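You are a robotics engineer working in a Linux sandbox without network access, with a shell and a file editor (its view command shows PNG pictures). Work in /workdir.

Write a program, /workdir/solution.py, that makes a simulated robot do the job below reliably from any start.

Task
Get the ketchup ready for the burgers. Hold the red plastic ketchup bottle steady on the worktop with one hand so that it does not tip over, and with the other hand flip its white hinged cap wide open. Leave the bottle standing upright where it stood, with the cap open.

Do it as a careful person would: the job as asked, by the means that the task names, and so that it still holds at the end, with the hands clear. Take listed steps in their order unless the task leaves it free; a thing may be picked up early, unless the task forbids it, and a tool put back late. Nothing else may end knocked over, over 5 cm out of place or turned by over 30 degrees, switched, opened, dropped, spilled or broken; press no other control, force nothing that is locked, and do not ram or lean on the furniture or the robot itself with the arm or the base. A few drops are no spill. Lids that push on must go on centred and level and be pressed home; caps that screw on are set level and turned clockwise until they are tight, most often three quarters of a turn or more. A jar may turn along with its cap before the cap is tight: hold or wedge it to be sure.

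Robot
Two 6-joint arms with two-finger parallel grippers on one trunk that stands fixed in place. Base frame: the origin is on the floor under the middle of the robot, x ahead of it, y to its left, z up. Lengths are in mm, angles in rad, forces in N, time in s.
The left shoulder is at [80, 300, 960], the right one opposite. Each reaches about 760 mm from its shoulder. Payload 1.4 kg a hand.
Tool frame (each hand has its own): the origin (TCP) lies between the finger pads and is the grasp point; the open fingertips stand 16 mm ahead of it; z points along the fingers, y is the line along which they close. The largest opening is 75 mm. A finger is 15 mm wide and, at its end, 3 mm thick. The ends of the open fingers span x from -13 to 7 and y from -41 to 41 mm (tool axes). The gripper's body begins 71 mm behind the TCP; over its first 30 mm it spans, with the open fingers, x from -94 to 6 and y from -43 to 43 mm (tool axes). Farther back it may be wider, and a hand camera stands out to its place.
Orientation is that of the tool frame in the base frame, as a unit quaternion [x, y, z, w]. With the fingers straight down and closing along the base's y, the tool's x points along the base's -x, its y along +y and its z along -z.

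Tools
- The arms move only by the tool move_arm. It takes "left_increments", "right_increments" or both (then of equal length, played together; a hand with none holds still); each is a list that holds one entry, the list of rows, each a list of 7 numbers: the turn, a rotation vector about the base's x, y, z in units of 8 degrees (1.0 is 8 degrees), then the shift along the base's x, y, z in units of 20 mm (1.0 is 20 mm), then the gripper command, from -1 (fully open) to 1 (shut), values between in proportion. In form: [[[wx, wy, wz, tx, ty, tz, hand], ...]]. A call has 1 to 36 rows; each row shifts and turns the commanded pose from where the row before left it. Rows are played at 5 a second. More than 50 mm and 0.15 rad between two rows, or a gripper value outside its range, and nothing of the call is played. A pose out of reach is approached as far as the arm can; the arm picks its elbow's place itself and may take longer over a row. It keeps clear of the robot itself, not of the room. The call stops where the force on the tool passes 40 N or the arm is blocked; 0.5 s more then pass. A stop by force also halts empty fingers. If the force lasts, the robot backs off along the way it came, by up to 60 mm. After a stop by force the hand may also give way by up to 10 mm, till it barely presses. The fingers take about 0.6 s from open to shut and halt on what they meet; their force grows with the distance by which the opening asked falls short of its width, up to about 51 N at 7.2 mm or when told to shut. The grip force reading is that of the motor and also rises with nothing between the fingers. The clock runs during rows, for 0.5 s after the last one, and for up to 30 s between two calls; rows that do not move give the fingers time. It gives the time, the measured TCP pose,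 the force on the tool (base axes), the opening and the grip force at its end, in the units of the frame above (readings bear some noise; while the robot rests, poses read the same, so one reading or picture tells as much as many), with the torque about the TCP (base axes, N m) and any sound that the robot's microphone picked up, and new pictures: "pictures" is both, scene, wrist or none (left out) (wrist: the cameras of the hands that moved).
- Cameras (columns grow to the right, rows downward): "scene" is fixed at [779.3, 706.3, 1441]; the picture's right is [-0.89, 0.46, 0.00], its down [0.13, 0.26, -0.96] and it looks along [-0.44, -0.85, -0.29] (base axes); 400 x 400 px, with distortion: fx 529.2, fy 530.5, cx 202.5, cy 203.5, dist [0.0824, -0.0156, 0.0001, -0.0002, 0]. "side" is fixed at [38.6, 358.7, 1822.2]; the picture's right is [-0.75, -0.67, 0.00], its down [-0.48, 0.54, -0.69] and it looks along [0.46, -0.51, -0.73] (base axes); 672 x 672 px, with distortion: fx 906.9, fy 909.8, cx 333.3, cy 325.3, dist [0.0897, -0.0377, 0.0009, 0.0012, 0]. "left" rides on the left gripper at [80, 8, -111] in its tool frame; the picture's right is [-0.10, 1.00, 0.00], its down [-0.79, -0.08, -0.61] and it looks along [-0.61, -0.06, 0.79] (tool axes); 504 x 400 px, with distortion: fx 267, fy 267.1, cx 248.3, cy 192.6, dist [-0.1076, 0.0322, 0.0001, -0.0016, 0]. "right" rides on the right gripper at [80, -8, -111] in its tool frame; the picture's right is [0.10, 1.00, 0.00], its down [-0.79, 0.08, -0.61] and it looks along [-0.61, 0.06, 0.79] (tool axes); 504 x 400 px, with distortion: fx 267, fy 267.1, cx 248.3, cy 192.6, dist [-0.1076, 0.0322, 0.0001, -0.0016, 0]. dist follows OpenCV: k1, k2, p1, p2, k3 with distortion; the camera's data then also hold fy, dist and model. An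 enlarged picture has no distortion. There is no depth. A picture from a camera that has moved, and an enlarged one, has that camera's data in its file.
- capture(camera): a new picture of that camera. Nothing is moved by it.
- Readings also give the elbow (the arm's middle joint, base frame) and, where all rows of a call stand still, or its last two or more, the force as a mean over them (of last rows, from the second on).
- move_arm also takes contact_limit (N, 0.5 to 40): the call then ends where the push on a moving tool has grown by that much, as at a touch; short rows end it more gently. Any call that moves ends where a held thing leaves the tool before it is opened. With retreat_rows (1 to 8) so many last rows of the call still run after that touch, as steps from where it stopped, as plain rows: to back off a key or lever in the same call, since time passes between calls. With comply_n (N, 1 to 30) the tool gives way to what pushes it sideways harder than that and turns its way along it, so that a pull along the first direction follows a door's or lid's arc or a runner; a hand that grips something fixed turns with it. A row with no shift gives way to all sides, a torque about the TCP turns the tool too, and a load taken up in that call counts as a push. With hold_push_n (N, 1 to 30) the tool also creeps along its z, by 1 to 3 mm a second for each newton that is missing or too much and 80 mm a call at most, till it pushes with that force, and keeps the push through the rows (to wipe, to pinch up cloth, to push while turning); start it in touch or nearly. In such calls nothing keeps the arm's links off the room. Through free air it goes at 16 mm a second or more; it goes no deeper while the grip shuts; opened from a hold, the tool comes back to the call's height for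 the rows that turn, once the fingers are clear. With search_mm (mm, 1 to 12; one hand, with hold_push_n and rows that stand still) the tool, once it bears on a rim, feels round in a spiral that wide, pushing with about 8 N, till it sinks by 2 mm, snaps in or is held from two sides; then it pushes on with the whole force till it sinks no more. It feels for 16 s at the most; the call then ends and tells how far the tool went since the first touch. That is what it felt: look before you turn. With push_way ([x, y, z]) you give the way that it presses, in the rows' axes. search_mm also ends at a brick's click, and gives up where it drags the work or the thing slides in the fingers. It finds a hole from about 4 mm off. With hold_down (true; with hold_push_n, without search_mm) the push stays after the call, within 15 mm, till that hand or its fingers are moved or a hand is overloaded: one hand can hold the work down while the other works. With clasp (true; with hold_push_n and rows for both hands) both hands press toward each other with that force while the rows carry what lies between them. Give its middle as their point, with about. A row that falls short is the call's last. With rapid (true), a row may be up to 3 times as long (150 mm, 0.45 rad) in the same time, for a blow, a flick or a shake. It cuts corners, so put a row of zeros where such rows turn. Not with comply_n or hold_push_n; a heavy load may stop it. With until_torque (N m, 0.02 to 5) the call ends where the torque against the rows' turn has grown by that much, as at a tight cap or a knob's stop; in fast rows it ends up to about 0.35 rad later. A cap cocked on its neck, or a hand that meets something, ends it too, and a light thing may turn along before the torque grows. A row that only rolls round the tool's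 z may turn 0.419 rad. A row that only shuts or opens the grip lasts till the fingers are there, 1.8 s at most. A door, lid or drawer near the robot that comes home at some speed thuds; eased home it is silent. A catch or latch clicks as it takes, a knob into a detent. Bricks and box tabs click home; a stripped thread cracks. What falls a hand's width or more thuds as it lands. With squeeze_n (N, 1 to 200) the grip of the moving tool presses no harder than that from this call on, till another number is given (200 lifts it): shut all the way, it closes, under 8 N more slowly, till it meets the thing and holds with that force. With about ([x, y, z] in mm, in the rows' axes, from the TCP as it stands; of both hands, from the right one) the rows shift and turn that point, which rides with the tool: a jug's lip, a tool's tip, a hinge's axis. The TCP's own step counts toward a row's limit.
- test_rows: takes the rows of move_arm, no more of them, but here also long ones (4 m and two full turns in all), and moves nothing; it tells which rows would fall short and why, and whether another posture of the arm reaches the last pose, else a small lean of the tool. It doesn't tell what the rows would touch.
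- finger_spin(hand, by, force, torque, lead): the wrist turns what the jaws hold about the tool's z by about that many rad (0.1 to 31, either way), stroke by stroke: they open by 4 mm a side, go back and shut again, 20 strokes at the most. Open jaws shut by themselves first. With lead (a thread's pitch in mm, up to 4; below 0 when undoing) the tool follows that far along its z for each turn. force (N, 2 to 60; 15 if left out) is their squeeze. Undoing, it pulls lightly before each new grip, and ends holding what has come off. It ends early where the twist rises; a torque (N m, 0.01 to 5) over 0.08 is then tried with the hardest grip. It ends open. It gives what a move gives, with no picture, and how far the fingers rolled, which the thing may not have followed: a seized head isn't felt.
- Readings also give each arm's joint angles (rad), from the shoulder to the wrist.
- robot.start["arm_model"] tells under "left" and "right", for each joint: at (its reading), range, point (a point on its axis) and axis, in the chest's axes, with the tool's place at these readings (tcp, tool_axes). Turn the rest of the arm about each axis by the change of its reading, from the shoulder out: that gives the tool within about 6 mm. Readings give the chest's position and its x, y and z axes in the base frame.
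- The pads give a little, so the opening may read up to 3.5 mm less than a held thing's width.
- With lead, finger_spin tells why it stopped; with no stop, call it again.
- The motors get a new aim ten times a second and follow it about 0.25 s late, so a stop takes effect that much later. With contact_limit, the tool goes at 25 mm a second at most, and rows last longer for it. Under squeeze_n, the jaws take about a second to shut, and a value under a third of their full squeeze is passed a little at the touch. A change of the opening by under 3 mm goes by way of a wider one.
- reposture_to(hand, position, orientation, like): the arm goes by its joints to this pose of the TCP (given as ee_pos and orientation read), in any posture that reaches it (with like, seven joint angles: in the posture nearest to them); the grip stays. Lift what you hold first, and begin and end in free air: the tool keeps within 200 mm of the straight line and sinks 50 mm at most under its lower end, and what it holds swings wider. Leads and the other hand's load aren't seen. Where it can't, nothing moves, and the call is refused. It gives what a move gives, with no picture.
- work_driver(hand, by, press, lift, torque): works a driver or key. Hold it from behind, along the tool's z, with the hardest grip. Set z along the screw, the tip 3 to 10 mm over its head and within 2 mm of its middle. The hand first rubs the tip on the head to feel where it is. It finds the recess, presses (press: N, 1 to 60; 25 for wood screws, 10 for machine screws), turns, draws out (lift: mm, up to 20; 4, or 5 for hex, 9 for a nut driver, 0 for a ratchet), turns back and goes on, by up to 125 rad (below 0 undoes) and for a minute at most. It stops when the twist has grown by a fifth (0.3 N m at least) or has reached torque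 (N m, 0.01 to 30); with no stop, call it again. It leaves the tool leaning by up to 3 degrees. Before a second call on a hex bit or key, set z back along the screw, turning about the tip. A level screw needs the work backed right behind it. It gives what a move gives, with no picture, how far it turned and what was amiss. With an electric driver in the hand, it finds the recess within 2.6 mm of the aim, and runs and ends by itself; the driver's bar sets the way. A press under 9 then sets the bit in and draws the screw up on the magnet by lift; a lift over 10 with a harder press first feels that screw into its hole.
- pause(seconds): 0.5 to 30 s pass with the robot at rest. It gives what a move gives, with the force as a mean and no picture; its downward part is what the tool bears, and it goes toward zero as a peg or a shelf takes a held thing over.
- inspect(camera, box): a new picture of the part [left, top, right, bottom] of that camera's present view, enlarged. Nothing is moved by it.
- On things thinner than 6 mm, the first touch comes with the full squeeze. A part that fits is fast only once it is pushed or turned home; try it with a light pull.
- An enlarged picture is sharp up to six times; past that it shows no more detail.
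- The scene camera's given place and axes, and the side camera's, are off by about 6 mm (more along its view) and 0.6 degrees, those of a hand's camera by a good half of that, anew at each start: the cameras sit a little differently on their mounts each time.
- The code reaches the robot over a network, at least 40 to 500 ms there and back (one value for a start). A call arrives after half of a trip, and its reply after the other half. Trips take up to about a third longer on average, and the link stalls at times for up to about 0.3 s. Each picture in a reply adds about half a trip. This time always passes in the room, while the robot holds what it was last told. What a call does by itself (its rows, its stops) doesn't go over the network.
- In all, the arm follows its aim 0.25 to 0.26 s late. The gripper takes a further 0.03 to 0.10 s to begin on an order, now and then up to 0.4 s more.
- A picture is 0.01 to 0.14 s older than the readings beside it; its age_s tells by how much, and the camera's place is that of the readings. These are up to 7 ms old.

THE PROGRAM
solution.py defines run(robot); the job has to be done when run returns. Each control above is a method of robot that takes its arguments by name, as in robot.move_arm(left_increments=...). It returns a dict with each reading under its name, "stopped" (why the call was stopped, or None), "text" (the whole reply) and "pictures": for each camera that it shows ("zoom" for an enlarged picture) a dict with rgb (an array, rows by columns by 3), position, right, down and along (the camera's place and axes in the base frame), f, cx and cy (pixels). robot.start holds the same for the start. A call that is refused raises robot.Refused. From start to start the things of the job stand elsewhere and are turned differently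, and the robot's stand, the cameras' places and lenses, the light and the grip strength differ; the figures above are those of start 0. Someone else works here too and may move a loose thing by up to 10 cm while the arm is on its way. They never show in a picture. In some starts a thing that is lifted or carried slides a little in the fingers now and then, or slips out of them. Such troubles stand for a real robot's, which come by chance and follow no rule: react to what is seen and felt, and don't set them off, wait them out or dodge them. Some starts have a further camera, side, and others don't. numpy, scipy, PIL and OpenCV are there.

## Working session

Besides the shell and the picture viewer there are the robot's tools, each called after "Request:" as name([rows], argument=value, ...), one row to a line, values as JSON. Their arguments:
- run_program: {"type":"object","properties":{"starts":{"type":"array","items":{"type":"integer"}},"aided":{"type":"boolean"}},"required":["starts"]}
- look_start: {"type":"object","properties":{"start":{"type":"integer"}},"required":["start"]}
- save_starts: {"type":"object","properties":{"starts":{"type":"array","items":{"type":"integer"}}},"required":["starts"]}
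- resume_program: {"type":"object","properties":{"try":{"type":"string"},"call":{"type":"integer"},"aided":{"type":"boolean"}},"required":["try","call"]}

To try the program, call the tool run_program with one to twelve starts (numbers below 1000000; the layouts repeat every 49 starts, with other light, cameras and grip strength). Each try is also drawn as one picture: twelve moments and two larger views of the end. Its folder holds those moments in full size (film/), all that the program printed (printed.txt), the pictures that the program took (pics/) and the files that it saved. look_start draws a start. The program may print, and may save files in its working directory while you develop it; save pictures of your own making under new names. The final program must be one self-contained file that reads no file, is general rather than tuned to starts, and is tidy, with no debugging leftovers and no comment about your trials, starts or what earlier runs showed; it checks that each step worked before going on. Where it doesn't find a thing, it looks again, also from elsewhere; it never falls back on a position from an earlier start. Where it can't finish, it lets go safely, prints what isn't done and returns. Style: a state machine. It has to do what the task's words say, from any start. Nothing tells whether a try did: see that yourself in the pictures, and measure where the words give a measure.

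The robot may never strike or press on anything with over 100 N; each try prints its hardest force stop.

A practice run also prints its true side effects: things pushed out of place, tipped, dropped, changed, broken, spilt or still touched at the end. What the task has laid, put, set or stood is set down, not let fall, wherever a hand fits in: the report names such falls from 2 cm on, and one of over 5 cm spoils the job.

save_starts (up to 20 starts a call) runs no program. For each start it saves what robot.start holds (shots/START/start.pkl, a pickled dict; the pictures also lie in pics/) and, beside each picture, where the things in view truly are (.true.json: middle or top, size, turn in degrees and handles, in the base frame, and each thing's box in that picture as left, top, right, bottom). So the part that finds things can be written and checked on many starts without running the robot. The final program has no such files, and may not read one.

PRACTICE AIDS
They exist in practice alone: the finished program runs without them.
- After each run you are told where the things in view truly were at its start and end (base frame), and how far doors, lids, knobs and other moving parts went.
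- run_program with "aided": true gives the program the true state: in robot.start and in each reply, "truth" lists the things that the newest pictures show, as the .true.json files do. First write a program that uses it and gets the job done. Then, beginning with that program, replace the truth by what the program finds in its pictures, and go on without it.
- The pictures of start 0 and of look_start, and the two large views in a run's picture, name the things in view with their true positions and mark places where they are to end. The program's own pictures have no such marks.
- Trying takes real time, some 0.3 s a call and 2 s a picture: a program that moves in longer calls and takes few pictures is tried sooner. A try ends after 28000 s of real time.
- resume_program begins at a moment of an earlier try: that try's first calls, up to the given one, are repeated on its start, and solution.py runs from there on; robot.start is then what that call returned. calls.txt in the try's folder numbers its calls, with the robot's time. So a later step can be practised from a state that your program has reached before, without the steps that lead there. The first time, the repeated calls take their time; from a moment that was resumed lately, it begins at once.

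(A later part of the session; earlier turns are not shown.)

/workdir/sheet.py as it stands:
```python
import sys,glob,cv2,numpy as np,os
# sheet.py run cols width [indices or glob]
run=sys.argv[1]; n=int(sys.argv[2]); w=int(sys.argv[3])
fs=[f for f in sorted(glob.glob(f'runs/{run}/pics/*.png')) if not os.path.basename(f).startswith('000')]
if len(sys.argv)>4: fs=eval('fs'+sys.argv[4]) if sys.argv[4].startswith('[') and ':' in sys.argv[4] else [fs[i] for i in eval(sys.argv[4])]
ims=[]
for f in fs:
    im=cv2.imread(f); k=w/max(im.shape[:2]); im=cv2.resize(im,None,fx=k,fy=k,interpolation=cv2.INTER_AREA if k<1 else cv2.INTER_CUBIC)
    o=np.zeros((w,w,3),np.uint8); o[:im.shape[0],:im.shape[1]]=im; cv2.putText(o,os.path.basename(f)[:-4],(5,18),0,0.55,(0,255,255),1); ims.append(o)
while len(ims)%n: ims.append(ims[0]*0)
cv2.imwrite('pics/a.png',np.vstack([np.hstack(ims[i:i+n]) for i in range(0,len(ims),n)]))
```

Request:
run_program(starts=[26,21,33,34,0,19,11,30,17,36,25,38], aided=true)

```text
start 26: the program ran to its end; ended at 64 s after 78 calls; force stops 0; side effects: ketchup is still touched; picture: runs/034_start26/film.png
truly, at the start (base frame, mm): tomato ketchup bottle middle [561.0, 55.0, 1008.0], turned -53.0 degrees; tomato ketchup bottle flip lid middle [561.0, 55.0, 1110.0], turned to -0.0 degrees (shut 0.0, open 150.0); kitchen roll middle [478.0, -417.0, 1025.0], turned -60.0 degrees; dish brush middle [450.0, -625.0, 930.0], turned -78.0 degrees; bun top middle [731.0, 282.0, 931.0]; serving platter middle [732.0, 225.0, 920.0], turned -90.0 degrees; tongs middle [668.0, 566.0, 925.0], turned 92.0 degrees; bun top middle [731.0, 169.0, 931.0]
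truly, at the end (base frame, mm): tomato ketchup bottle middle [554.0, 46.0, 1009.0]; tomato ketchup bottle flip lid middle [546.0, 39.0, 1109.0], turned to -0.0 degrees (shut 0.0, open 150.0); bun top middle [731.0, 169.0, 931.0]; serving platter middle [732.0, 225.0, 920.0], turned -90.0 degrees; bun top middle [731.0, 282.0, 931.0]; mayonnaise tub middle [878.0, -197.0, 946.0], turned -90.0 degrees
truly, parts that move: tomato ketchup bottle flip lid turns from 0 (shut) to 150 (open) degrees: -0 at the start, -0 to 0.1 on the way, -0 at the end
holder left gamma 0 strain 0.0 0.1
R 186 0 4
   pre #41 b [-2,-2,1] piv [-5,-4,-1] 1118.0 LID -0.0 loc [0,-1,190] w 52.0 0 wh 44.1 
   act #43 b [-4,-5,1] piv [-9,-9,0] 1118.0 LID -0.0 loc [2,-3,210] w 26.0 0 wh 44.0 
   let go #45 b [-4,-4,1] piv [-9,-8,0] 1118.0 LID -0.0 loc [8,-3,224] w 60.1 0 wh 44.0 
   pre #58 b [-4,-4,1] piv [-8,-8,0] 1117.0 LID -0.0 loc [0,0,186] w 52.0 0 wh 43.8 
   act #60 b [-6,-8,1] piv [-11,-14,0] 1117.0 LID -0.0 loc [-1,-1,220] w 26.1 0 wh 43.8 
   let go #62 b [-6,-8,1] piv [-11,-14,0] 1118.0 LID -0.0 loc [-2,-1,229] w 60.1 0 wh 43.8 
   pre #74 b [-6,-8,1] piv [-12,-14,1] 1117.0 LID -0.0 loc [1,0,185] w 51.9 0 wh 43.8 
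   act #76 b [-7,-9,1] piv [-14,-17,1] 1115.0 LID -0.0 loc [6,-2,223] w 26.1 0 wh 43.8 
   let go #78 b [-7,-9,1] piv [-14,-17,1] 1117.0 LID -0.0 loc [7,-1,224] w 60.0 0 wh 43.8

start 21: the program ran to its end; ended at 86 s after 79 calls; force stops 0; side effects: ketchup is still touched; picture: runs/034_start21/film.png
truly, at the start (base frame, mm): tomato ketchup bottle middle [535.0, 56.0, 1008.0], turned -49.0 degrees; tomato ketchup bottle flip lid middle [535.0, 56.0, 1110.0], turned to -0.0 degrees (shut 0.0, open 150.0); kitchen roll middle [528.0, -467.0, 1025.0], turned -60.0 degrees
truly, at the end (base frame, mm): tomato ketchup bottle middle [533.0, 55.0, 1009.0]; tomato ketchup bottle flip lid middle [530.0, 55.0, 1110.0], turned to -0.0 degrees (shut 0.0, open 150.0); bun top middle [781.0, 119.0, 931.0]; serving platter middle [782.0, 175.0, 920.0], turned -90.0 degrees; bun top middle [781.0, 232.0, 931.0]
truly, parts that move: tomato ketchup bottle flip lid turns from 0 (shut) to 150 (open) degrees: -0 at the start, -0 to -0 on the way, -0 at the end
holder left gamma 0 strain 0.0 0.0
R 194 0 4
   pre #40 b [-2,-2,1] piv [-4,-3,-1] 1122.0 LID -0.0 loc [0,0,196] w 52.2 0 wh 42.8 
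   act #42 b [-2,-2,1] piv [-4,-3,-1] 1122.0 LID -0.0 loc [-1,0,218] w 26.2 1 wh 42.8 
   let go #44 b [-2,-2,1] piv [-4,-3,-1] 1122.0 LID -0.0 loc [-1,0,215] w 60.1 0 wh 42.8 
   pre #57 b [-2,-2,1] piv [-4,-3,-1] 1122.0 LID -0.0 loc [-2,0,195] w 52.1 0 wh 42.8 
   act #59 b [-2,-2,1] piv [-4,-3,-1] 1122.0 LID -0.0 loc [0,0,213] w 25.8 0 wh 42.8 
   let go #61 b [-2,-2,1] piv [-4,-2,-1] 1122.0 LID -0.0 loc [0,1,215] w 59.8 0 wh 42.8 
   pre #75 b [-2,-1,1] piv [-4,-2,-1] 1122.0 LID -0.0 loc [1,1,195] w 51.8 0 wh 42.6 
   act #77 b [-2,-1,1] piv [-4,-2,-1] 1123.0 LID -0.0 loc [-1,0,221] w 26.0 0 wh 42.6 
   let go #79 b [-2,-1,1] piv [-4,-1,-1] 1123.0 LID -0.0 loc [-1,0,223] w 59.9 0 wh 42.6

start 33: the program ran to its end; ended at 77 s after 73 calls; force stops 0; side effects: ketchup is still touched; picture: runs/034_start33/film.png
truly, at the start (base frame, mm): tomato ketchup bottle middle [561.0, 7.0, 1008.0], turned -129.0 degrees; tomato ketchup bottle flip lid middle [561.0, 7.0, 1110.0], turned to -0.0 degrees (shut 0.0, open 150.0); kitchen roll middle [478.0, -417.0, 1025.0], turned -60.0 degrees; dish brush middle [450.0, -625.0, 930.0], turned -78.0 degrees; bun top middle [731.0, 282.0, 931.0]; serving platter middle [732.0, 225.0, 920.0], turned -90.0 degrees; bun top middle [731.0, 169.0, 931.0]
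truly, at the end (base frame, mm): tomato ketchup bottle middle [556.0, 11.0, 1009.0]; tomato ketchup bottle flip lid middle [550.0, 15.0, 1109.0], turned to -0.0 degrees (shut 0.0, open 150.0); bun top middle [731.0, 169.0, 931.0]; serving platter middle [732.0, 225.0, 920.0], turned -90.0 degrees; bun top middle [731.0, 282.0, 931.0]; mayonnaise tub middle [878.0, -197.0, 946.0], turned -90.0 degrees; kitchen roll middle [478.0, -417.0, 1025.0], turned -60.0 degrees; pale chopping board middle [891.0, -268.0, 911.0], turned -89.0 degrees; chopping board middle [895.0, -271.0, 920.0], turned -88.0 degrees
truly, parts that move: tomato ketchup bottle flip lid turns from 0 (shut) to 150 (open) degrees: -0 at the start, -0 to 0.3 on the way, -0 at the end
holder right gamma 0 strain 0.0 0.0
R 201 0 4
   pre #37 b [-5,5,1] piv [-9,10,0] 1115.0 LID -0.0 loc [0,0,201] w 51.9 0 wh 43.7 
   act #39 b [-5,5,1] piv [-9,10,0] 1115.0 LID -0.0 loc [5,2,214] w 26.0 0 wh 43.7 
   let go #41 b [-5,5,1] piv [-9,10,0] 1115.0 LID -0.0 loc [5,2,213] w 60.0 0 wh 43.7 
   pre #54 b [-5,5,1] piv [-10,10,0] 1115.0 LID -0.0 loc [-1,0,202] w 51.9 0 wh 43.7 
   act #56 b [-5,5,1] piv [-10,9,0] 1115.0 LID -0.0 loc [1,-1,219] w 26.0 0 wh 43.7 
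   let go #58 b [-5,5,1] piv [-10,9,0] 1115.0 LID -0.0 loc [1,0,219] w 60.0 0 wh 43.7 
   pre #69 b [-5,4,1] piv [-10,9,0] 1115.0 LID -0.0 loc [1,-1,202] w 51.8 0 wh 43.7 
   act #71 b [-5,4,1] piv [-10,9,0] 1115.0 LID -0.0 loc [7,1,216] w 25.9 0 wh 43.7 
   let go #73 b [-5,4,1] piv [-10,9,0] 1115.0 LID -0.0 loc [6,2,217] w 60.1 0 wh 43.7

start 34: the program ran to its end; ended at 67 s after 80 calls; force stops 0; side effects: ketchup is still touched; picture: runs/034_start34/film.png
truly, at the start (base frame, mm): tomato ketchup bottle middle [504.0, -17.0, 1008.0], turned -127.0 degrees; tomato ketchup bottle flip lid middle [504.0, -17.0, 1110.0], turned to -0.0 degrees (shut 0.0, open 150.0); kitchen roll middle [428.0, -417.0, 1025.0], turned -60.0 degrees; dish brush middle [400.0, -625.0, 930.0], turned -78.0 degrees; washing-up liquid middle [410.0, -800.0, 979.0], turned -90.0 degrees; bun top middle [681.0, 282.0, 931.0]; sponge middle [550.0, -680.0, 926.0]; serving platter middle [682.0, 225.0, 920.0], turned -90.0 degrees; bun top middle [681.0, 169.0, 931.0]; tongs middle [618.0, 566.0, 925.0], turned 92.0 degrees; tap lever middle [654.0, -595.0, 965.0], turned to -0.0 degrees (shut 0.0, open 50.0)
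truly, at the end (base frame, mm): tomato ketchup bottle middle [501.0, -14.0, 1008.0]; tomato ketchup bottle flip lid middle [497.0, -11.0, 1109.0], turned to 0.3 degrees (shut 0.0, open 150.0); bun top middle [681.0, 169.0, 931.0]; serving platter middle [682.0, 225.0, 920.0], turned -90.0 degrees; bun top middle [681.0, 282.0, 931.0]; mayonnaise tub middle [828.0, -197.0, 946.0], turned -90.0 degrees; kitchen roll middle [428.0, -417.0, 1025.0], turned -60.0 degrees; pale chopping board middle [841.0, -268.0, 911.0], turned -89.0 degrees; chopping board middle [845.0, -271.0, 920.0], turned -88.0 degrees
truly, parts that move: tomato ketchup bottle flip lid turns from 0 (shut) to 150 (open) degrees: -0 at the start, -0 to 0.3 on the way, 0.3 at the end; tap lever turns from 0 (shut) to 50 (open) degrees: -0 at the start, -0 to -0 on the way, -0 at the end; washing-up liquid pump slides from 0 (shut) to 13 (open) mm: -0 at the start, -0 to -0 on the way, -0 at the end
holder right gamma 0 strain 0.0 0.0
R 194 0 2
   pre #42 b [-4,4,1] piv [-7,8,-1] 1125.0 LID -0.0 loc [0,-1,192] w 52.0 0 wh 44.2 
   act #44 b [-4,4,1] piv [-7,8,-1] 1125.0 LID -0.0 loc [1,1,215] w 26.0 0 wh 44.2 
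   let go #46 b [-4,4,1] piv [-7,8,-1] 1126.0 LID -0.0 loc [1,1,214] w 59.9 0 wh 44.2 
   pre #57 b [-4,4,1] piv [-7,8,0] 1126.0 LID -0.0 loc [0,-1,193] w 51.8 0 wh 43.9 
   act #59 b [-3,3,1] piv [-6,6,-1] 1116.0 LID 0.3 loc [2,0,211] w 25.8 0 wh 43.9 
   let go #61 b [-3,3,0] piv [-6,6,-1] 1115.0 LID 0.3 loc [2,0,211] w 59.9 0 wh 43.9 
   pre #76 b [-3,3,1] piv [-7,6,-1] 1116.0 LID 0.3 loc [1,0,196] w 51.7 0 wh 43.9 
   act #78 b [-3,3,0] piv [-7,6,-1] 1115.0 LID 0.3 loc [1,1,212] w 25.9 0 wh 44.0 
   let go #80 b [-3,3,0] piv [-7,6,-1] 1115.0 LID 0.3 loc [2,2,211] w 60.4 0 wh 44.0

start 0: the program ran to its end; ended at 96 s after 77 calls; force stops 0; side effects: ketchup is still touched; picture: runs/034_start0/film.png
truly, at the start (base frame, mm): tomato ketchup bottle middle [514.0, 23.0, 1008.0], turned 153.0 degrees; tomato ketchup bottle flip lid middle [514.0, 23.0, 1110.0], turned to -0.0 degrees (shut 0.0, open 150.0); kitchen roll middle [478.0, -517.0, 1025.0], turned -60.0 degrees; bun top middle [731.0, 182.0, 931.0]
truly, at the end (base frame, mm): tomato ketchup bottle middle [514.0, 24.0, 1009.0]; tomato ketchup bottle flip lid middle [514.0, 25.0, 1110.0], turned to 0.7 degrees (shut 0.0, open 150.0); bun top middle [731.0, 69.0, 931.0]; serving platter middle [732.0, 125.0, 920.0], turned -90.0 degrees; bun top middle [731.0, 182.0, 931.0]
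truly, parts that move: tomato ketchup bottle flip lid turns from 0 (shut) to 150 (open) degrees: -0 at the start, -0 to 0.8 on the way, 0.7 at the end
holder left gamma -180 strain 0.0 0.0
R 186 0 4
   pre #39 b [2,4,1] piv [4,8,-1] 1117.0 LID -0.0 loc [-1,-2,182] w 51.8 0 wh 43.0 
   act #41 b [2,4,0] piv [0,10,0] 1107.0 LID -0.0 loc [3,0,179] w 34.4 42 wh 43.1 
   let go #43 b [2,2,0] piv [3,5,-1] 1107.0 LID 0.7 loc [2,-4,182] w 60.3 0 wh 43.0 
   pre #56 b [1,1,0] piv [2,3,-1] 1107.0 LID 0.7 loc [0,0,183] w 52.0 0 wh 43.3 
   act #58 b [1,1,1] piv [1,2,-1] 1107.0 LID 0.8 loc [2,1,224] w 26.0 0 wh 43.3 
   let go #60 b [1,1,1] piv [1,2,-1] 1107.0 LID 0.8 loc [2,2,224] w 59.9 0 wh 43.3 
   pre #73 b [1,1,1] piv [1,2,-1] 1107.0 LID 0.7 loc [0,0,185] w 52.0 0 wh 42.9 
   act #75 b [0,1,1] piv [0,2,-1] 1107.0 LID 0.8 loc [6,-6,212] w 25.9 0 wh 42.9 CLICK
   let go #77 b [0,1,1] piv [0,2,-1] 1107.0 LID 0.7 loc [5,-6,211] w 60.0 0 wh 42.9

start 19: the program ran to its end; ended at 83 s after 69 calls; force stops 0; side effects: ketchup is still touched; picture: runs/034_start19/film.png
truly, at the start (base frame, mm): tomato ketchup bottle middle [473.0, 43.0, 1008.0], turned 154.0 degrees; tomato ketchup bottle flip lid middle [473.0, 43.0, 1110.0], turned to -0.0 degrees (shut 0.0, open 150.0); kitchen roll middle [528.0, -417.0, 1025.0], turned -60.0 degrees
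truly, at the end (base frame, mm): tomato ketchup bottle middle [474.0, 46.0, 1008.0]; tomato ketchup bottle flip lid middle [470.0, 39.0, 1124.0], turned to 54.6 degrees (shut 0.0, open 150.0); bun top middle [781.0, 169.0, 931.0]; serving platter middle [782.0, 225.0, 920.0], turned -90.0 degrees; bun top middle [781.0, 282.0, 931.0]
truly, parts that move: tomato ketchup bottle flip lid turns from 0 (shut) to 150 (open) degrees: -0 at the start, -0 to 54.6 on the way, 54.6 at the end
holder left gamma -180 strain 0.0 0.0
R 194 0 4
   pre #36 b [1,3,1] piv [3,6,-1] 1123.0 LID -0.0 loc [0,0,194] w 52.0 0 wh 43.9 
   act #38 b [2,4,1] piv [4,7,-1] 1126.0 LID -0.0 loc [7,1,216] w 25.7 0 wh 43.8 
   let go #40 b [2,4,1] piv [4,8,-1] 1125.0 LID -0.0 loc [7,1,216] w 59.6 0 wh 43.8 
   pre #50 b [2,4,1] piv [4,8,-1] 1122.0 LID -0.0 loc [0,1,194] w 51.9 0 wh 42.9 
   act #52 b [2,4,1] piv [5,9,0] 1122.0 LID -0.0 loc [7,2,217] w 25.7 0 wh 42.9 
   let go #54 b [2,4,1] piv [5,9,0] 1122.0 LID -0.0 loc [6,1,218] w 59.7 0 wh 42.9 
   pre #65 b [2,4,1] piv [4,9,-1] 1125.0 LID -0.0 loc [0,0,193] w 51.7 0 wh 43.1 
   act #67 b [1,2,0] piv [2,4,-1] 1107.0 LID 54.6 loc [9,2,238] w 25.7 0 wh 42.6 
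   let go #69 b [1,3,0] piv [2,6,-1] 1107.0 LID 54.6 loc [9,2,237] w 59.7 0 wh 40.2

start 11: the program ran to its end; ended at 68 s after 75 calls; force stops 0; side effects: ketchup is still touched; picture: runs/034_start11/film.png
truly, at the start (base frame, mm): tomato ketchup bottle middle [489.0, 70.0, 1008.0], turned 47.0 degrees; tomato ketchup bottle flip lid middle [489.0, 70.0, 1110.0], turned to -0.0 degrees (shut 0.0, open 150.0); kitchen roll middle [528.0, -367.0, 1025.0], turned -60.0 degrees; dish brush middle [500.0, -575.0, 930.0], turned -78.0 degrees
truly, at the end (base frame, mm): tomato ketchup bottle middle [491.0, 67.0, 1009.0]; tomato ketchup bottle flip lid middle [494.0, 63.0, 1110.0], turned to -0.0 degrees (shut 0.0, open 150.0); bun top middle [781.0, 219.0, 931.0]; serving platter middle [782.0, 275.0, 920.0], turned -90.0 degrees; bun top middle [781.0, 332.0, 931.0]; kitchen roll middle [528.0, -367.0, 1025.0], turned -60.0 degrees
truly, parts that move: tomato ketchup bottle flip lid turns from 0 (shut) to 150 (open) degrees: -0 at the start, -0 to 0.3 on the way, -0 at the end
holder right gamma -180 strain 0.0 0.0
R 201 0 4
   pre #43 b [1,-3,1] piv [4,-5,-1] 1115.0 LID 0.3 loc [0,0,203] w 51.9 0 wh 44.1 
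   act #45 b [2,-3,1] piv [6,-6,0] 1121.0 LID -0.0 loc [-1,0,217] w 26.1 0 wh 44.1 
   let go #47 b [3,-3,1] piv [6,-6,0] 1121.0 LID -0.0 loc [-1,0,217] w 60.0 0 wh 44.1 
   pre #57 b [3,-3,1] piv [6,-7,0] 1122.0 LID -0.0 loc [1,0,202] w 51.8 0 wh 44.1 
   act #59 b [2,-2,1] piv [4,-5,-1] 1118.0 LID 0.2 loc [0,1,213] w 26.1 0 wh 44.1 
   let go #61 b [2,-3,1] piv [5,-6,0] 1128.0 LID -0.0 loc [1,0,213] w 60.2 0 wh 44.0 
   pre #71 b [2,-3,1] piv [5,-6,0] 1127.0 LID -0.0 loc [1,0,201] w 51.9 0 wh 44.1 
   act #73 b [2,-3,1] piv [4,-6,-1] 1121.0 LID 0.1 loc [2,0,226] w 26.0 0 wh 44.1 
   let go #75 b [2,-3,1] piv [5,-6,0] 1127.0 LID -0.0 loc [2,0,226] w 59.9 0 wh 44.0

start 30: the program ran to its end; ended at 64 s after 74 calls; force stops 0; side effects: ketchup is still touched; picture: runs/034_start30/film.png
truly, at the start (base frame, mm): tomato ketchup bottle middle [519.0, 96.0, 1008.0], turned 44.0 degrees; tomato ketchup bottle flip lid middle [519.0, 96.0, 1110.0], turned to -0.0 degrees (shut 0.0, open 150.0); kitchen roll middle [478.0, -417.0, 1025.0], turned -60.0 degrees; dish brush middle [450.0, -625.0, 930.0], turned -78.0 degrees; bun top middle [731.0, 282.0, 931.0]; serving platter middle [732.0, 225.0, 920.0], turned -90.0 degrees; tongs middle [668.0, 566.0, 925.0], turned 92.0 degrees; bun top middle [731.0, 169.0, 931.0]
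truly, at the end (base frame, mm): tomato ketchup bottle middle [520.0, 94.0, 1009.0]; tomato ketchup bottle flip lid middle [522.0, 93.0, 1110.0], turned to 0.2 degrees (shut 0.0, open 150.0); bun top middle [731.0, 169.0, 931.0]; serving platter middle [732.0, 225.0, 920.0], turned -90.0 degrees; bun top middle [731.0, 282.0, 931.0]
truly, parts that move: tomato ketchup bottle flip lid turns from 0 (shut) to 150 (open) degrees: -0 at the start, -0 to 0.2 on the way, 0.2 at the end
holder right gamma -180 strain 0.0 0.0
R 194 0 2
   pre #39 b [1,-1,1] piv [2,-2,-1] 1126.0 LID -0.0 loc [0,0,194] w 52.1 0 wh 44.3 
   act #41 b [1,-2,1] piv [3,-2,-1] 1127.0 LID -0.0 loc [1,3,209] w 26.2 0 wh 43.8 CLICK
   let go #43 b [1,-2,1] piv [3,-2,-1] 1125.0 LID -0.0 loc [1,2,209] w 60.0 0 wh 43.8 
   pre #54 b [2,-2,1] piv [3,-3,-1] 1124.0 LID -0.0 loc [1,0,195] w 52.0 0 wh 43.9 
   act #56 b [2,-2,1] piv [4,-3,-1] 1125.0 LID -0.0 loc [4,1,214] w 25.9 0 wh 43.9 
   let go #58 b [2,-2,1] piv [4,-3,-1] 1124.0 LID -0.0 loc [4,1,214] w 60.2 0 wh 44.0 
   pre #70 b [2,-2,1] piv [5,-3,-1] 1124.0 LID 0.0 loc [0,0,194] w 51.9 0 wh 44.2 
   act #72 b [1,-2,1] piv [2,-2,-1] 1115.0 LID 0.2 loc [3,8,211] w 25.9 0 wh 44.2 
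   let go #74 b [1,-2,1] piv [3,-2,-1] 1120.0 LID -0.0 loc [1,5,208] w 60.1 0 wh 44.2

start 17: the program ran to its end; ended at 71 s after 80 calls; force stops 0; side effects: ketchup is still touched; picture: runs/034_start17/film.png
truly, at the start (base frame, mm): tomato ketchup bottle middle [537.0, 65.0, 1008.0], turned -47.0 degrees; tomato ketchup bottle flip lid middle [537.0, 65.0, 1110.0], turned to -0.0 degrees (shut 0.0, open 150.0); kitchen roll middle [478.0, -467.0, 1025.0], turned -60.0 degrees; tongs middle [668.0, 516.0, 925.0], turned 92.0 degrees; bun top middle [731.0, 232.0, 931.0]; dish brush middle [450.0, -675.0, 930.0], turned -78.0 degrees; serving platter middle [732.0, 175.0, 920.0], turned -90.0 degrees
truly, at the end (base frame, mm): tomato ketchup bottle middle [549.0, 75.0, 1009.0]; tomato ketchup bottle flip lid middle [555.0, 82.0, 1109.0], turned to -0.0 degrees (shut 0.0, open 150.0); bun top middle [731.0, 119.0, 931.0]; serving platter middle [732.0, 175.0, 920.0], turned -90.0 degrees; bun top middle [731.0, 232.0, 931.0]; tongs middle [668.0, 516.0, 925.0], turned 92.0 degrees
truly, parts that move: tomato ketchup bottle flip lid turns from 0 (shut) to 150 (open) degrees: -0 at the start, -0 to 0.4 on the way, -0 at the end
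holder left gamma 0 strain 0.0 0.0
L 174 10 0
   pre #38 b [7,8,1] piv [12,16,-4] 1120.0 LID -0.0 loc [-8,-1,181] w 52.2 1 wh 43.1 
   act #40 b [7,9,0] piv [12,17,-4] 1128.0 LID -0.0 loc [-8,8,180] w 27.4 6 wh 43.1 
   let go #42 b [7,8,0] piv [13,14,-4] 1122.0 LID 0.1 loc [-9,-4,181] w 60.2 0 wh 43.4 
   pre #57 b [11,12,1] piv [16,21,-4] 1120.0 LID -0.0 loc [-7,2,181] w 52.2 0 wh 43.0 
   act #59 b [11,12,1] piv [16,22,-5] 1120.0 LID -0.0 loc [-6,13,181] w 26.8 2 wh 43.0 
   let go #61 b [11,12,1] piv [16,21,-4] 1120.0 LID -0.0 loc [-7,0,182] w 59.6 1 wh 43.1 
   pre #76 b [13,12,0] piv [18,21,-5] 1117.0 LID 0.2 loc [-4,5,184] w 52.6 3 wh 42.9 
   act #78 b [13,12,1] piv [17,22,-4] 1127.0 LID -0.0 loc [-4,15,184] w 27.9 8 wh 42.6 
   let go #80 b [12,10,1] piv [17,18,-4] 1122.0 LID -0.0 loc [-6,1,184] w 60.5 3 wh 43.0

start 36: the program ran to its end; ended at 41 s after 41 calls; force stops 0; side effects: ketchup is still touched; picture: runs/034_start36/film.png
truly, at the start (base frame, mm): tomato ketchup bottle middle [456.0, -41.0, 1008.0], turned -50.0 degrees; tomato ketchup bottle flip lid middle [456.0, -41.0, 1110.0], turned to -0.0 degrees (shut 0.0, open 150.0); kitchen roll middle [478.0, -417.0, 1025.0], turned -60.0 degrees; dish brush middle [450.0, -625.0, 930.0], turned -78.0 degrees; bun top middle [731.0, 282.0, 931.0]; serving platter middle [732.0, 225.0, 920.0], turned -90.0 degrees; tongs middle [668.0, 566.0, 925.0], turned 92.0 degrees; bun top middle [731.0, 169.0, 931.0]
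truly, at the end (base frame, mm): tomato ketchup bottle middle [457.0, -41.0, 1009.0]; tomato ketchup bottle flip lid middle [461.0, -37.0, 1120.0], turned to 31.5 degrees (shut 0.0, open 150.0); bun top middle [731.0, 169.0, 931.0]; kitchen roll middle [478.0, -417.0, 1025.0], turned -60.0 degrees; serving platter middle [732.0, 225.0, 920.0], turned -90.0 degrees; bun top middle [731.0, 282.0, 931.0]
truly, parts that move: tomato ketchup bottle flip lid turns from 0 (shut) to 150 (open) degrees: -0 at the start, -0 to 31.5 on the way, 31.5 at the end
holder left gamma 0 strain 0.0 0.0
L 178 17 0
   pre #37 b [-1,-1,1] piv [-2,-1,-1] 1122.0 LID 0.3 loc [-16,0,179] w 51.7 0 wh 44.2 
   act #39 b [0,0,1] piv [1,1,-1] 1110.0 LID 11.7 loc [-5,-1,213] w 25.8 0 wh 43.9 CLICK
   let go #41 b [1,0,1] piv [2,1,-1] 1110.0 LID 31.4 loc [-15,0,190] w 60.1 0 wh 43.6

start 25: the program ran to its end; ended at 64 s after 46 calls; force stops 0; side effects: ketchup lid is still touched; ketchup is still touched; picture: runs/034_start25/film.png
truly, at the start (base frame, mm): tomato ketchup bottle middle [526.0, 9.0, 1008.0], turned 49.0 degrees; tomato ketchup bottle flip lid middle [526.0, 9.0, 1110.0], turned to -0.0 degrees (shut 0.0, open 150.0); kitchen roll middle [578.0, -417.0, 1025.0], turned -60.0 degrees; dish brush middle [550.0, -625.0, 930.0], turned -78.0 degrees; bun top middle [831.0, 282.0, 931.0]; serving platter middle [832.0, 225.0, 920.0], turned -90.0 degrees
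truly, at the end (base frame, mm): tomato ketchup bottle middle [527.0, 9.0, 1008.0]; tomato ketchup bottle flip lid middle [499.0, 34.0, 1113.0], turned to 150.0 degrees (shut 0.0, open 150.0); bun top middle [831.0, 169.0, 931.0]; serving platter middle [832.0, 225.0, 920.0], turned -90.0 degrees; bun top middle [831.0, 282.0, 931.0]; kitchen roll middle [578.0, -417.0, 1025.0], turned -60.0 degrees
truly, parts that move: tomato ketchup bottle flip lid turns from 0 (shut) to 150 (open) degrees: -0 at the start, -0 to 150 on the way, 150 at the end
holder right gamma -180 strain 0.0 0.0
L 172 4 0
   pre #42 b [3,-3,1] piv [7,-6,-1] 1121.0 LID 0.1 loc [-3,0,176] w 52.1 0 wh 43.4 
   act #44 b [4,-4,1] piv [9,-7,0] 1108.0 LID 8.4 loc [4,1,189] w 38.2 54 wh 43.5 
   let go #46 b [1,0,1] piv [2,-1,-1] 1107.0 LID 150.0 loc [-4,-1,185] w 59.3 0 wh 41.6

start 38: the program ran to its end; ended at 87 s after 67 calls; force stops 1, the hardest at 40 N; side effects: ketchup is still touched; picture: runs/034_start38/film.png
truly, at the start (base frame, mm): tomato ketchup bottle middle [505.0, -4.0, 1008.0], turned 141.0 degrees; tomato ketchup bottle flip lid middle [505.0, -4.0, 1110.0], turned to -0.0 degrees (shut 0.0, open 150.0); kitchen roll middle [378.0, -417.0, 1025.0], turned -60.0 degrees; bun top middle [631.0, 282.0, 931.0]; serving platter middle [632.0, 225.0, 920.0], turned -90.0 degrees; bun top middle [631.0, 169.0, 931.0]; dish brush middle [350.0, -625.0, 930.0], turned -78.0 degrees; tongs middle [568.0, 566.0, 925.0], turned 92.0 degrees; sponge middle [500.0, -680.0, 926.0]
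truly, at the end (base frame, mm): tomato ketchup bottle middle [507.0, -2.0, 1009.0]; tomato ketchup bottle flip lid middle [507.0, -1.0, 1117.0], turned to 19.9 degrees (shut 0.0, open 150.0); bun top middle [631.0, 169.0, 931.0]; serving platter middle [632.0, 225.0, 920.0], turned -90.0 degrees; bun top middle [631.0, 282.0, 931.0]; mayonnaise tub middle [778.0, -197.0, 946.0], turned -90.0 degrees; pale chopping board middle [791.0, -268.0, 911.0], turned -89.0 degrees; chopping board middle [795.0, -271.0, 920.0], turned -88.0 degrees; kitchen roll middle [378.0, -417.0, 1025.0], turned -60.0 degrees
truly, parts that move: tomato ketchup bottle flip lid turns from 0 (shut) to 150 (open) degrees: -0 at the start, -0 to 19.9 on the way, 19.9 at the end; tap lever turns from 0 (shut) to 50 (open) degrees: -0 at the start, -0 to -0 on the way, -0 at the end
holder left gamma -180 strain 0.0 0.0
L 172 -4 0
   pre #44 b [8,11,1] piv [15,21,1] 1125.0 LID -0.0 loc [9,-2,178] w 51.4 0 wh 43.3 
   act #46 b [5,5,1] piv [9,12,0] 1108.0 LID 1.3 loc [11,-1,184] w 36.8 54 wh 43.4 CLICK
   STOP call 47 stopped in row 1 (right hand): the force on the tool passed its limit at 40 N (the readings are from after the
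   let go #48 b [2,3,1] piv [4,5,-1] 1107.0 LID 0.6 loc [29,-3,208] w 35.1 11 wh 43.0 CLICK
   pre #63 b [2,2,0] piv [4,5,-1] 1107.0 LID 0.8 loc [6,-2,176] w 51.7 0 wh 43.2 
   act #65 b [2,2,2] piv [3,5,0] 1109.0 LID 16.9 loc [5,0,197] w 38.1 53 wh 43.1 CLICK
   let go #67 b [2,2,1] piv [4,5,0] 1109.0 LID 19.9 loc [2,5,185] w 59.9 0 wh 43.1
```

```bash
cd /workdir; grep -o "squeeze_n=[a-z0-9]*" dev/[efg]*.py | sort | uniq -c | awk '{printf "%s ",$2}'; echo; cat dev/g2.py dev/g3.py dev/g4.py dev/g5.py| cut -c1-200; python3 sheet.py 034_start17 5 300 '[-16:-6]'
```

```text
dev/e2.py:squeeze_n=40 dev/e3.py:squeeze_n=f dev/e6.py:squeeze_n=25 dev/f2.py:squeeze_n=25 dev/f3.py:squeeze_n=20 dev/g1.py:squeeze_n=20 dev/g3.py:squeeze_n=200 dev/g3.py:squeeze_n=30 dev/g4.py:squeeze_n=200 dev/g4.py:squeeze_n=30 dev/g6.py:squeeze_n=15 dev/g6.py:squeeze_n=200 dev/g6.py:squeeze_n=30 dev/g7.py:squeeze_n=200 dev/g7.py:squeeze_n=25 dev/g7.py:squeeze_n=30 dev/g7.py:squeeze_n=35 dev/g8.py:squeeze_n=200 dev/g8.py:squeeze_n=35 dev/g9.py:squeeze_n=25 
def exp(d):
    p,R=d.cmd['left']; d.go('left',[([p[0]-10,p[1],1010],R)],quiet=True)
    P=np.array([560,230,1200.]); v=P-np.array(d.cams['scene']['position']); v/=np.linalg.norm(v)
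    z=np.cross(UP,v); z/=np.linalg.norm(z)
    d.goto('left',P,ori(np.degrees(np.arctan2(z[1],z[0])),0),n=1)
    y=-v; R=np.c_[np.cross(y,z),y,z]
    d.goto('left',P,R); d.zoom('scene',P-80*z-20*R[:,0],150)
    x=v; R=np.c_[x,np.cross(z,x),z]
    d.goto('left',P,R); d.zoom('scene',P-80*z,150)
    d.width('left',40); d.zoom('scene',P-80*z,150)
    d.width('left',0); d.zoom('scene',P-80*z,150)
def exp(d):
    V=start_no(d.robot)//49; print('V',V)
    c,hb,H=prepare(d); cc=c+1115*UP
    def look(): d.zoom('scene',cc,70); d.tt()
    look()
    if V==2: d.setgrip('left',1,squeeze_n=30); look()
    d.setgrip('right',1,squeeze_n=200); look()
    if V!=2: d.setgrip('left',1,squeeze_n=30); look()
    pl,Rl=d.pose('left'); p0=loc(d,'right')
    for i in range(1,8):
        a={1:5*i,3:3*i}.get(V,0); up={0:10*i,2:10*i,3:8*i}.get(V,0)
        p,R=rel(d,'right',arc(a,p0)+up*UP,H,6+a)
        both(d,{'left':(pl-min(10+up*.6,45)*UP,Rl),'right':(p,R)},3); look()
        if d.thing('lid')['now']>8 or d.r['right_grip_width']<30: break
def exp(d):
    V=start_no(d.robot)//49; print('V',V)
    c,hb,H=prepare(d); cc=c+1115*UP
    def look(): d.zoom('scene',cc,70); d.tt()
    def wait(n):
        for i in range(n): d.took('p',d.robot.pause(seconds=1)); look()
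    look(); piv0=np.array(d.thing('lid')['pivot'])
    d.setgrip('right',1,squeeze_n=200); look()
    p0=loc(d,'right'); corr=np.zeros(3)
    for a in range(4,50,4):
        p,R=rel(d,'right',arc(a,p0),H,6+a)
        both(d,{'right':(p+corr-(8 if V<3 else 0)*UP,R)},3); look()
        e=np.array(d.thing('lid')['pivot'])-piv0; e[2]=0; corr-=.7*e
        if d.thing('lid')['now']>{0:30,1:5,2:18,3:30}[V] or d.r['right_grip_width']<30: break
    d.setgrip('left',1,squeeze_n=30); look(); wait(2)
def exp(d):
    hb=d.S['hb']; cc=d.S['c']+1115*UP; H=hb+90
    def look(): d.zoom('scene',cc,70); d.tt()
    def wait(n):
        for i in range(n): d.took('p',d.robot.pause(seconds=1)); look()
    p,R=d.pose('right'); d.goto('right',p+10*UP-60*R[:,2],R,n=1); see(d,'right',True,zmin=110)
    servo(d,'right',205*UP-50*hd(H),H,3,zmin=110); look()
    for y,z in ((-32,208),(-25,215),(-15,220),(0,222),(15,222),(30,220),(40,214)):
        d.go('right',[rel(d,'right',[0,y,z],H,3)],step=3); look()
    d.go('right',[rel(d,'right',[0,30,260],H,3),rel(d,'right',[0,-60,260],H,3)]); look()
    d.width('left',52); look(); d.width('left',62); look(); d.width('left',75); wait(4)
```

View /workdir/pics/a.png

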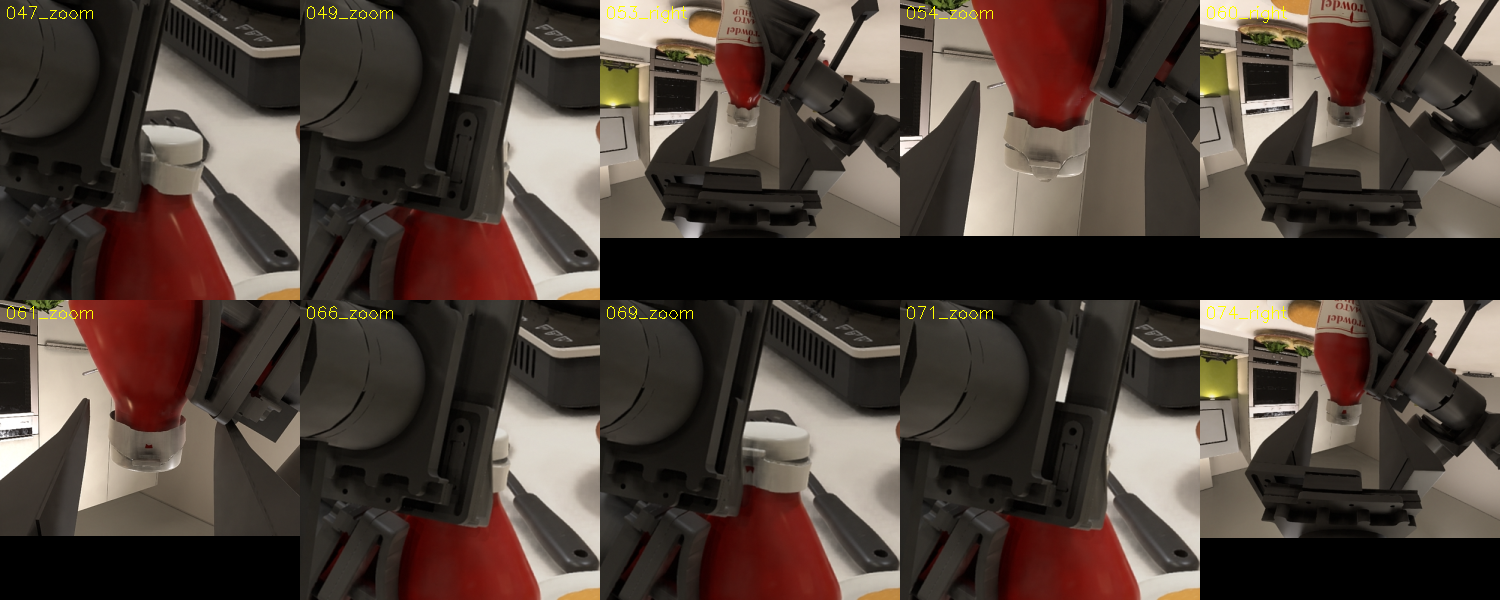

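```bash
cd /workdir; cat dev/e3.py | cut -c1-200; for r in 006 007 008; do echo == $r; tail -22 runs/${r}_start0/printed.txt | cut -c1-210; done
```

```text
def exp(d):
    d.cap('scene')
    c=np.array([514,23,0.])
    p,R=d.pose('left')
    d.goto('left',p-5*R[:,1],R)
    d.cap('left')
    for f in (3,6,10,15,20,28,40):
        d.setgrip('left',1,squeeze_n=f); d.go('left',[d.cmd['left']]*5,tag=str(f))
        d.zoom('scene',c+1030*UP,120); print(d.thing('bottle'))
    d.setgrip('left',-1)
    d.zoom('scene',c+1030*UP,120); print(d.thing('bottle'))
    d.go('left',[(p-5*R[:,1]-100*hd(-27),R)],step=10)
    d.zoom('scene',c+1030*UP,120); print(d.thing('bottle'))
== 006
pre r t11.4 [ 437.7  -72.2 1137.2] err [ 0.8 -3.3  7.2] [ 0.6 -0.2 -0.6] F [-2.5, -2.3, -0.9] w 75.3 0.1  
pre l t12.7 [430.4  63.  995.3] err [-3.4 -0.9 -4.7] [ 0.3  0.4 -0.1] F [-4.8, 3.7, -0.6] w 75.0 0.0  
pre l t13.8 [ 434.2   63.6 1000. ] err [ 0.4 -0.3  0. ] [-0.1 -0.2 -0.1] F [-3.0, 1.3, -0.6] w 75.0 0.1  
in l t16.9 [ 512.3   23.6 1005.3] err [ 1.  -0.8  5.3] [-0.3 -0.8  0.1] F [-6.9, 4.2, -1.3] w 75.0 0.0  
in l t18.1 [ 512.2   24.4 1000.7] err [0.9 0.  0.7] [ 0.2 -0.   0.2] F [-2.8, 1.0, -0.8] w 75.0 0.0  
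   TRUE [514.0, 23.0, 1008.0] 153.0 tilt 0 lid [514.0, 23.0, 1110.0] -0.0
grip l t20.8 [ 511.9   23.7 1000.3] err [-0.3 -0.7 -0.4] [-0.4  0.3 -0.2] F [-2.9, 2.7, 0.7] w 42.3 33.5  
Traceback (most recent call last):
  File "solution.py", line 62, in run
    try: exp(d)
         ~~~^^^
  File "solution.py", line 74, in exp
    d.setgrip('left',1,squeeze_n=40); d.cap('left'); d.tt()
                                                     ~~~~^^
  File "solution.py", line 58, in tt
    b=s.thing('bottle'); l=s.thing('lid'); print('   TRUE',b['centre'],b['yaw'],'tilt',b['tilt'],'lid',l['centre'],l['now'])
                                                                       ~^^^^^^^
KeyError: 'yaw'
== 007
{'name': 'tomato ketchup bottle', 'centre': [516.0, 28.0, 1009.0], 'corners': [[554.0, 34.0, 1031.0], [497.0, 61.0, 1030.0], [476.0, 20.0, 941.0], [535.0, -9.0, 942.0]], 'top_z': 1123.0} {'name': 'tomato ketchu
pre r t23.9 [ 501.5   -2.3 1122.7] err [ 1.7  0.3 -2.3] [ 0.1 -0.7 -0.4] F [1.0, 1.6, 1.2] w 75.3 0.0  
pre r t25.1 [ 499.3   -0.8 1124.4] err [-0.5  1.8 -0.6] [ 0.1 -0.   0.4] F [-1.7, -1.3, -2.2] w 75.3 0.1  
pre r t26.3 [ 498.9   -2.1 1126.5] err [-0.9  0.5  1.5] [-0.2  0.1  0.3] F [-4.5, -2.8, -2.7] w 75.3 0.1  
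in r t28.8 [ 516.    29.8 1116.4] err [-2.  -3.2 -1.6] [-0.3  0.2  0.3] F [1.5, -2.4, 0.5] w 75.3 0.0  
in r t29.9 [ 518.6   33.2 1117.5] err [ 0.6  0.2 -0.5] [-0.  -0.1  0.2] F [-4.9, -3.1, -3.6] w 75.3 0.0  
   TRUE [516.0, 28.0, 1009.0] None tilt None lid [518.0, 32.0, 1109.0] -0.0
== 008
grip l t28.0 [ 510.8   22.7 1000.2] err [ 1.   2.3 -0.6] [-0.9  0.6  1.2] F [-2.0, 2.1, 0.6] w 49.0 5.8  
6 l t29.9 [ 511.    22.7 1000.3] err [ 1.2  2.3 -0.5] [-0.9  0.6  1.2] F [-1.6, 2.9, 0.3] w 49.0 5.8  
{'name': 'tomato ketchup bottle', 'centre': [517.0, 29.0, 1008.0], 'corners': [[555.0, 35.0, 1030.0], [497.0, 61.0, 1030.0], [478.0, 19.0, 912.0], [534.0, -8.0, 912.0]], 'top_z': 1126.0}
grip l t31.9 [ 511.1   22.7 1000.4] err [ 1.3  2.3 -0.4] [-1.   0.6  1.1] F [-3.0, 3.7, 1.1] w 47.6 11.0  
10 l t33.8 [ 511.2   22.8 1000.4] err [ 1.4  2.4 -0.4] [-1.   0.6  1.1] F [-3.0, 3.9, 0.0] w 47.6 11.2  
{'name': 'tomato ketchup bottle', 'centre': [518.0, 29.0, 1009.0], 'corners': [[555.0, 36.0, 1030.0], [498.0, 61.0, 1030.0], [478.0, 19.0, 912.0], [535.0, -8.0, 912.0]], 'top_z': 1126.0}
grip l t35.8 [ 511.2   22.9 1000.3] err [ 1.4  2.5 -0.5] [-1.   0.6  1.2] F [-2.4, 3.5, -0.1] w 47.6 10.8  
15 l t37.7 [ 511.4   22.8 1000.3] err [ 1.6  2.4 -0.5] [-1.   0.6  1.2] F [-2.4, 2.5, 0.3] w 47.6 11.9  
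{'name': 'tomato ketchup bottle', 'centre': [518.0, 29.0, 1009.0], 'corners': [[555.0, 36.0, 1030.0], [498.0, 61.0, 1030.0], [478.0, 19.0, 912.0], [535.0, -8.0, 912.0]], 'top_z': 1125.0}
grip l t40.0 [ 511.4   22.5 1000.3] err [ 1.6  2.1 -0.5] [-1.1  0.6  1.1] F [-3.3, 3.0, 0.2] w 45.7 17.2  
20 l t42.0 [ 511.4   22.5 1000.3] err [ 1.6  2.1 -0.5] [-1.1  0.6  1.1] F [-2.5, 2.1, 0.6] w 45.7 17.8  
{'name': 'tomato ketchup bottle', 'centre': [518.0, 29.0, 1009.0], 'corners': [[555.0, 36.0, 1030.0], [498.0, 61.0, 1030.0], [478.0, 19.0, 912.0], [535.0, -8.0, 912.0]], 'top_z': 1125.0}
grip l t44.4 [ 511.6   22.7 1000.4] err [ 1.8  2.3 -0.4] [-1.2  0.7  1.3] F [-3.2, 3.4, -1.0] w 44.1 24.9  
28 l t46.3 [ 511.6   22.8 1000.2] err [ 1.8  2.4 -0.6] [-1.2  0.7  1.3] F [-2.8, 3.6, -0.2] w 43.9 24.1  
{'name': 'tomato ketchup bottle', 'centre': [518.0, 29.0, 1009.0], 'corners': [[556.0, 35.0, 1030.0], [498.0, 61.0, 1030.0], [477.0, 19.0, 912.0], [535.0, -8.0, 912.0]], 'top_z': 1126.0}
grip l t48.2 [ 511.4   22.3 1000.1] err [ 1.6  1.9 -0.7] [-1.3  0.8  1. ] F [-2.0, 1.5, 1.1] w 41.6 37.0  
40 l t50.1 [ 511.6   22.6 1000.2] err [ 1.8  2.2 -0.6] [-1.2  0.8  1.1] F [-2.9, 2.8, -0.1] w 41.3 36.6  
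{'name': 'tomato ketchup bottle', 'centre': [518.0, 28.0, 1009.0], 'corners': [[556.0, 35.0, 1030.0], [498.0, 61.0, 1030.0], [477.0, 19.0, 912.0], [536.0, -8.0, 942.0]], 'top_z': 1125.0}
grip l t52.1 [511.4  22.5 999.9] err [ 1.6  2.1 -0.9] [-0.3  0.3  1.2] F [-2.0, 2.0, -0.6] w 75.2 0.0  
{'name': 'tomato ketchup bottle', 'centre': [521.0, 36.0, 1008.0], 'corners': [[561.0, 42.0, 1028.0], [504.0, 72.0, 1028.0], [477.0, 20.0, 914.0], [533.0, -9.0, 914.0]], 'top_z': 1114.0}
 l t55.9 [422.5  63.  993.5] err [ 1.6 -2.3 -7.1] [0.8 1.2 0.1] F [4.2, -1.9, 0.1] w 75.2 0.0  
{'name': 'tomato ketchup bottle', 'centre': [545.0, 69.0, 1001.0], 'corners': [[603.0, 109.0, 1073.0], [578.0, 134.0, 1070.0], [472.0, 35.0, 932.0], [524.0, -9.0, 931.0]], 'top_z': 1090.0}
```

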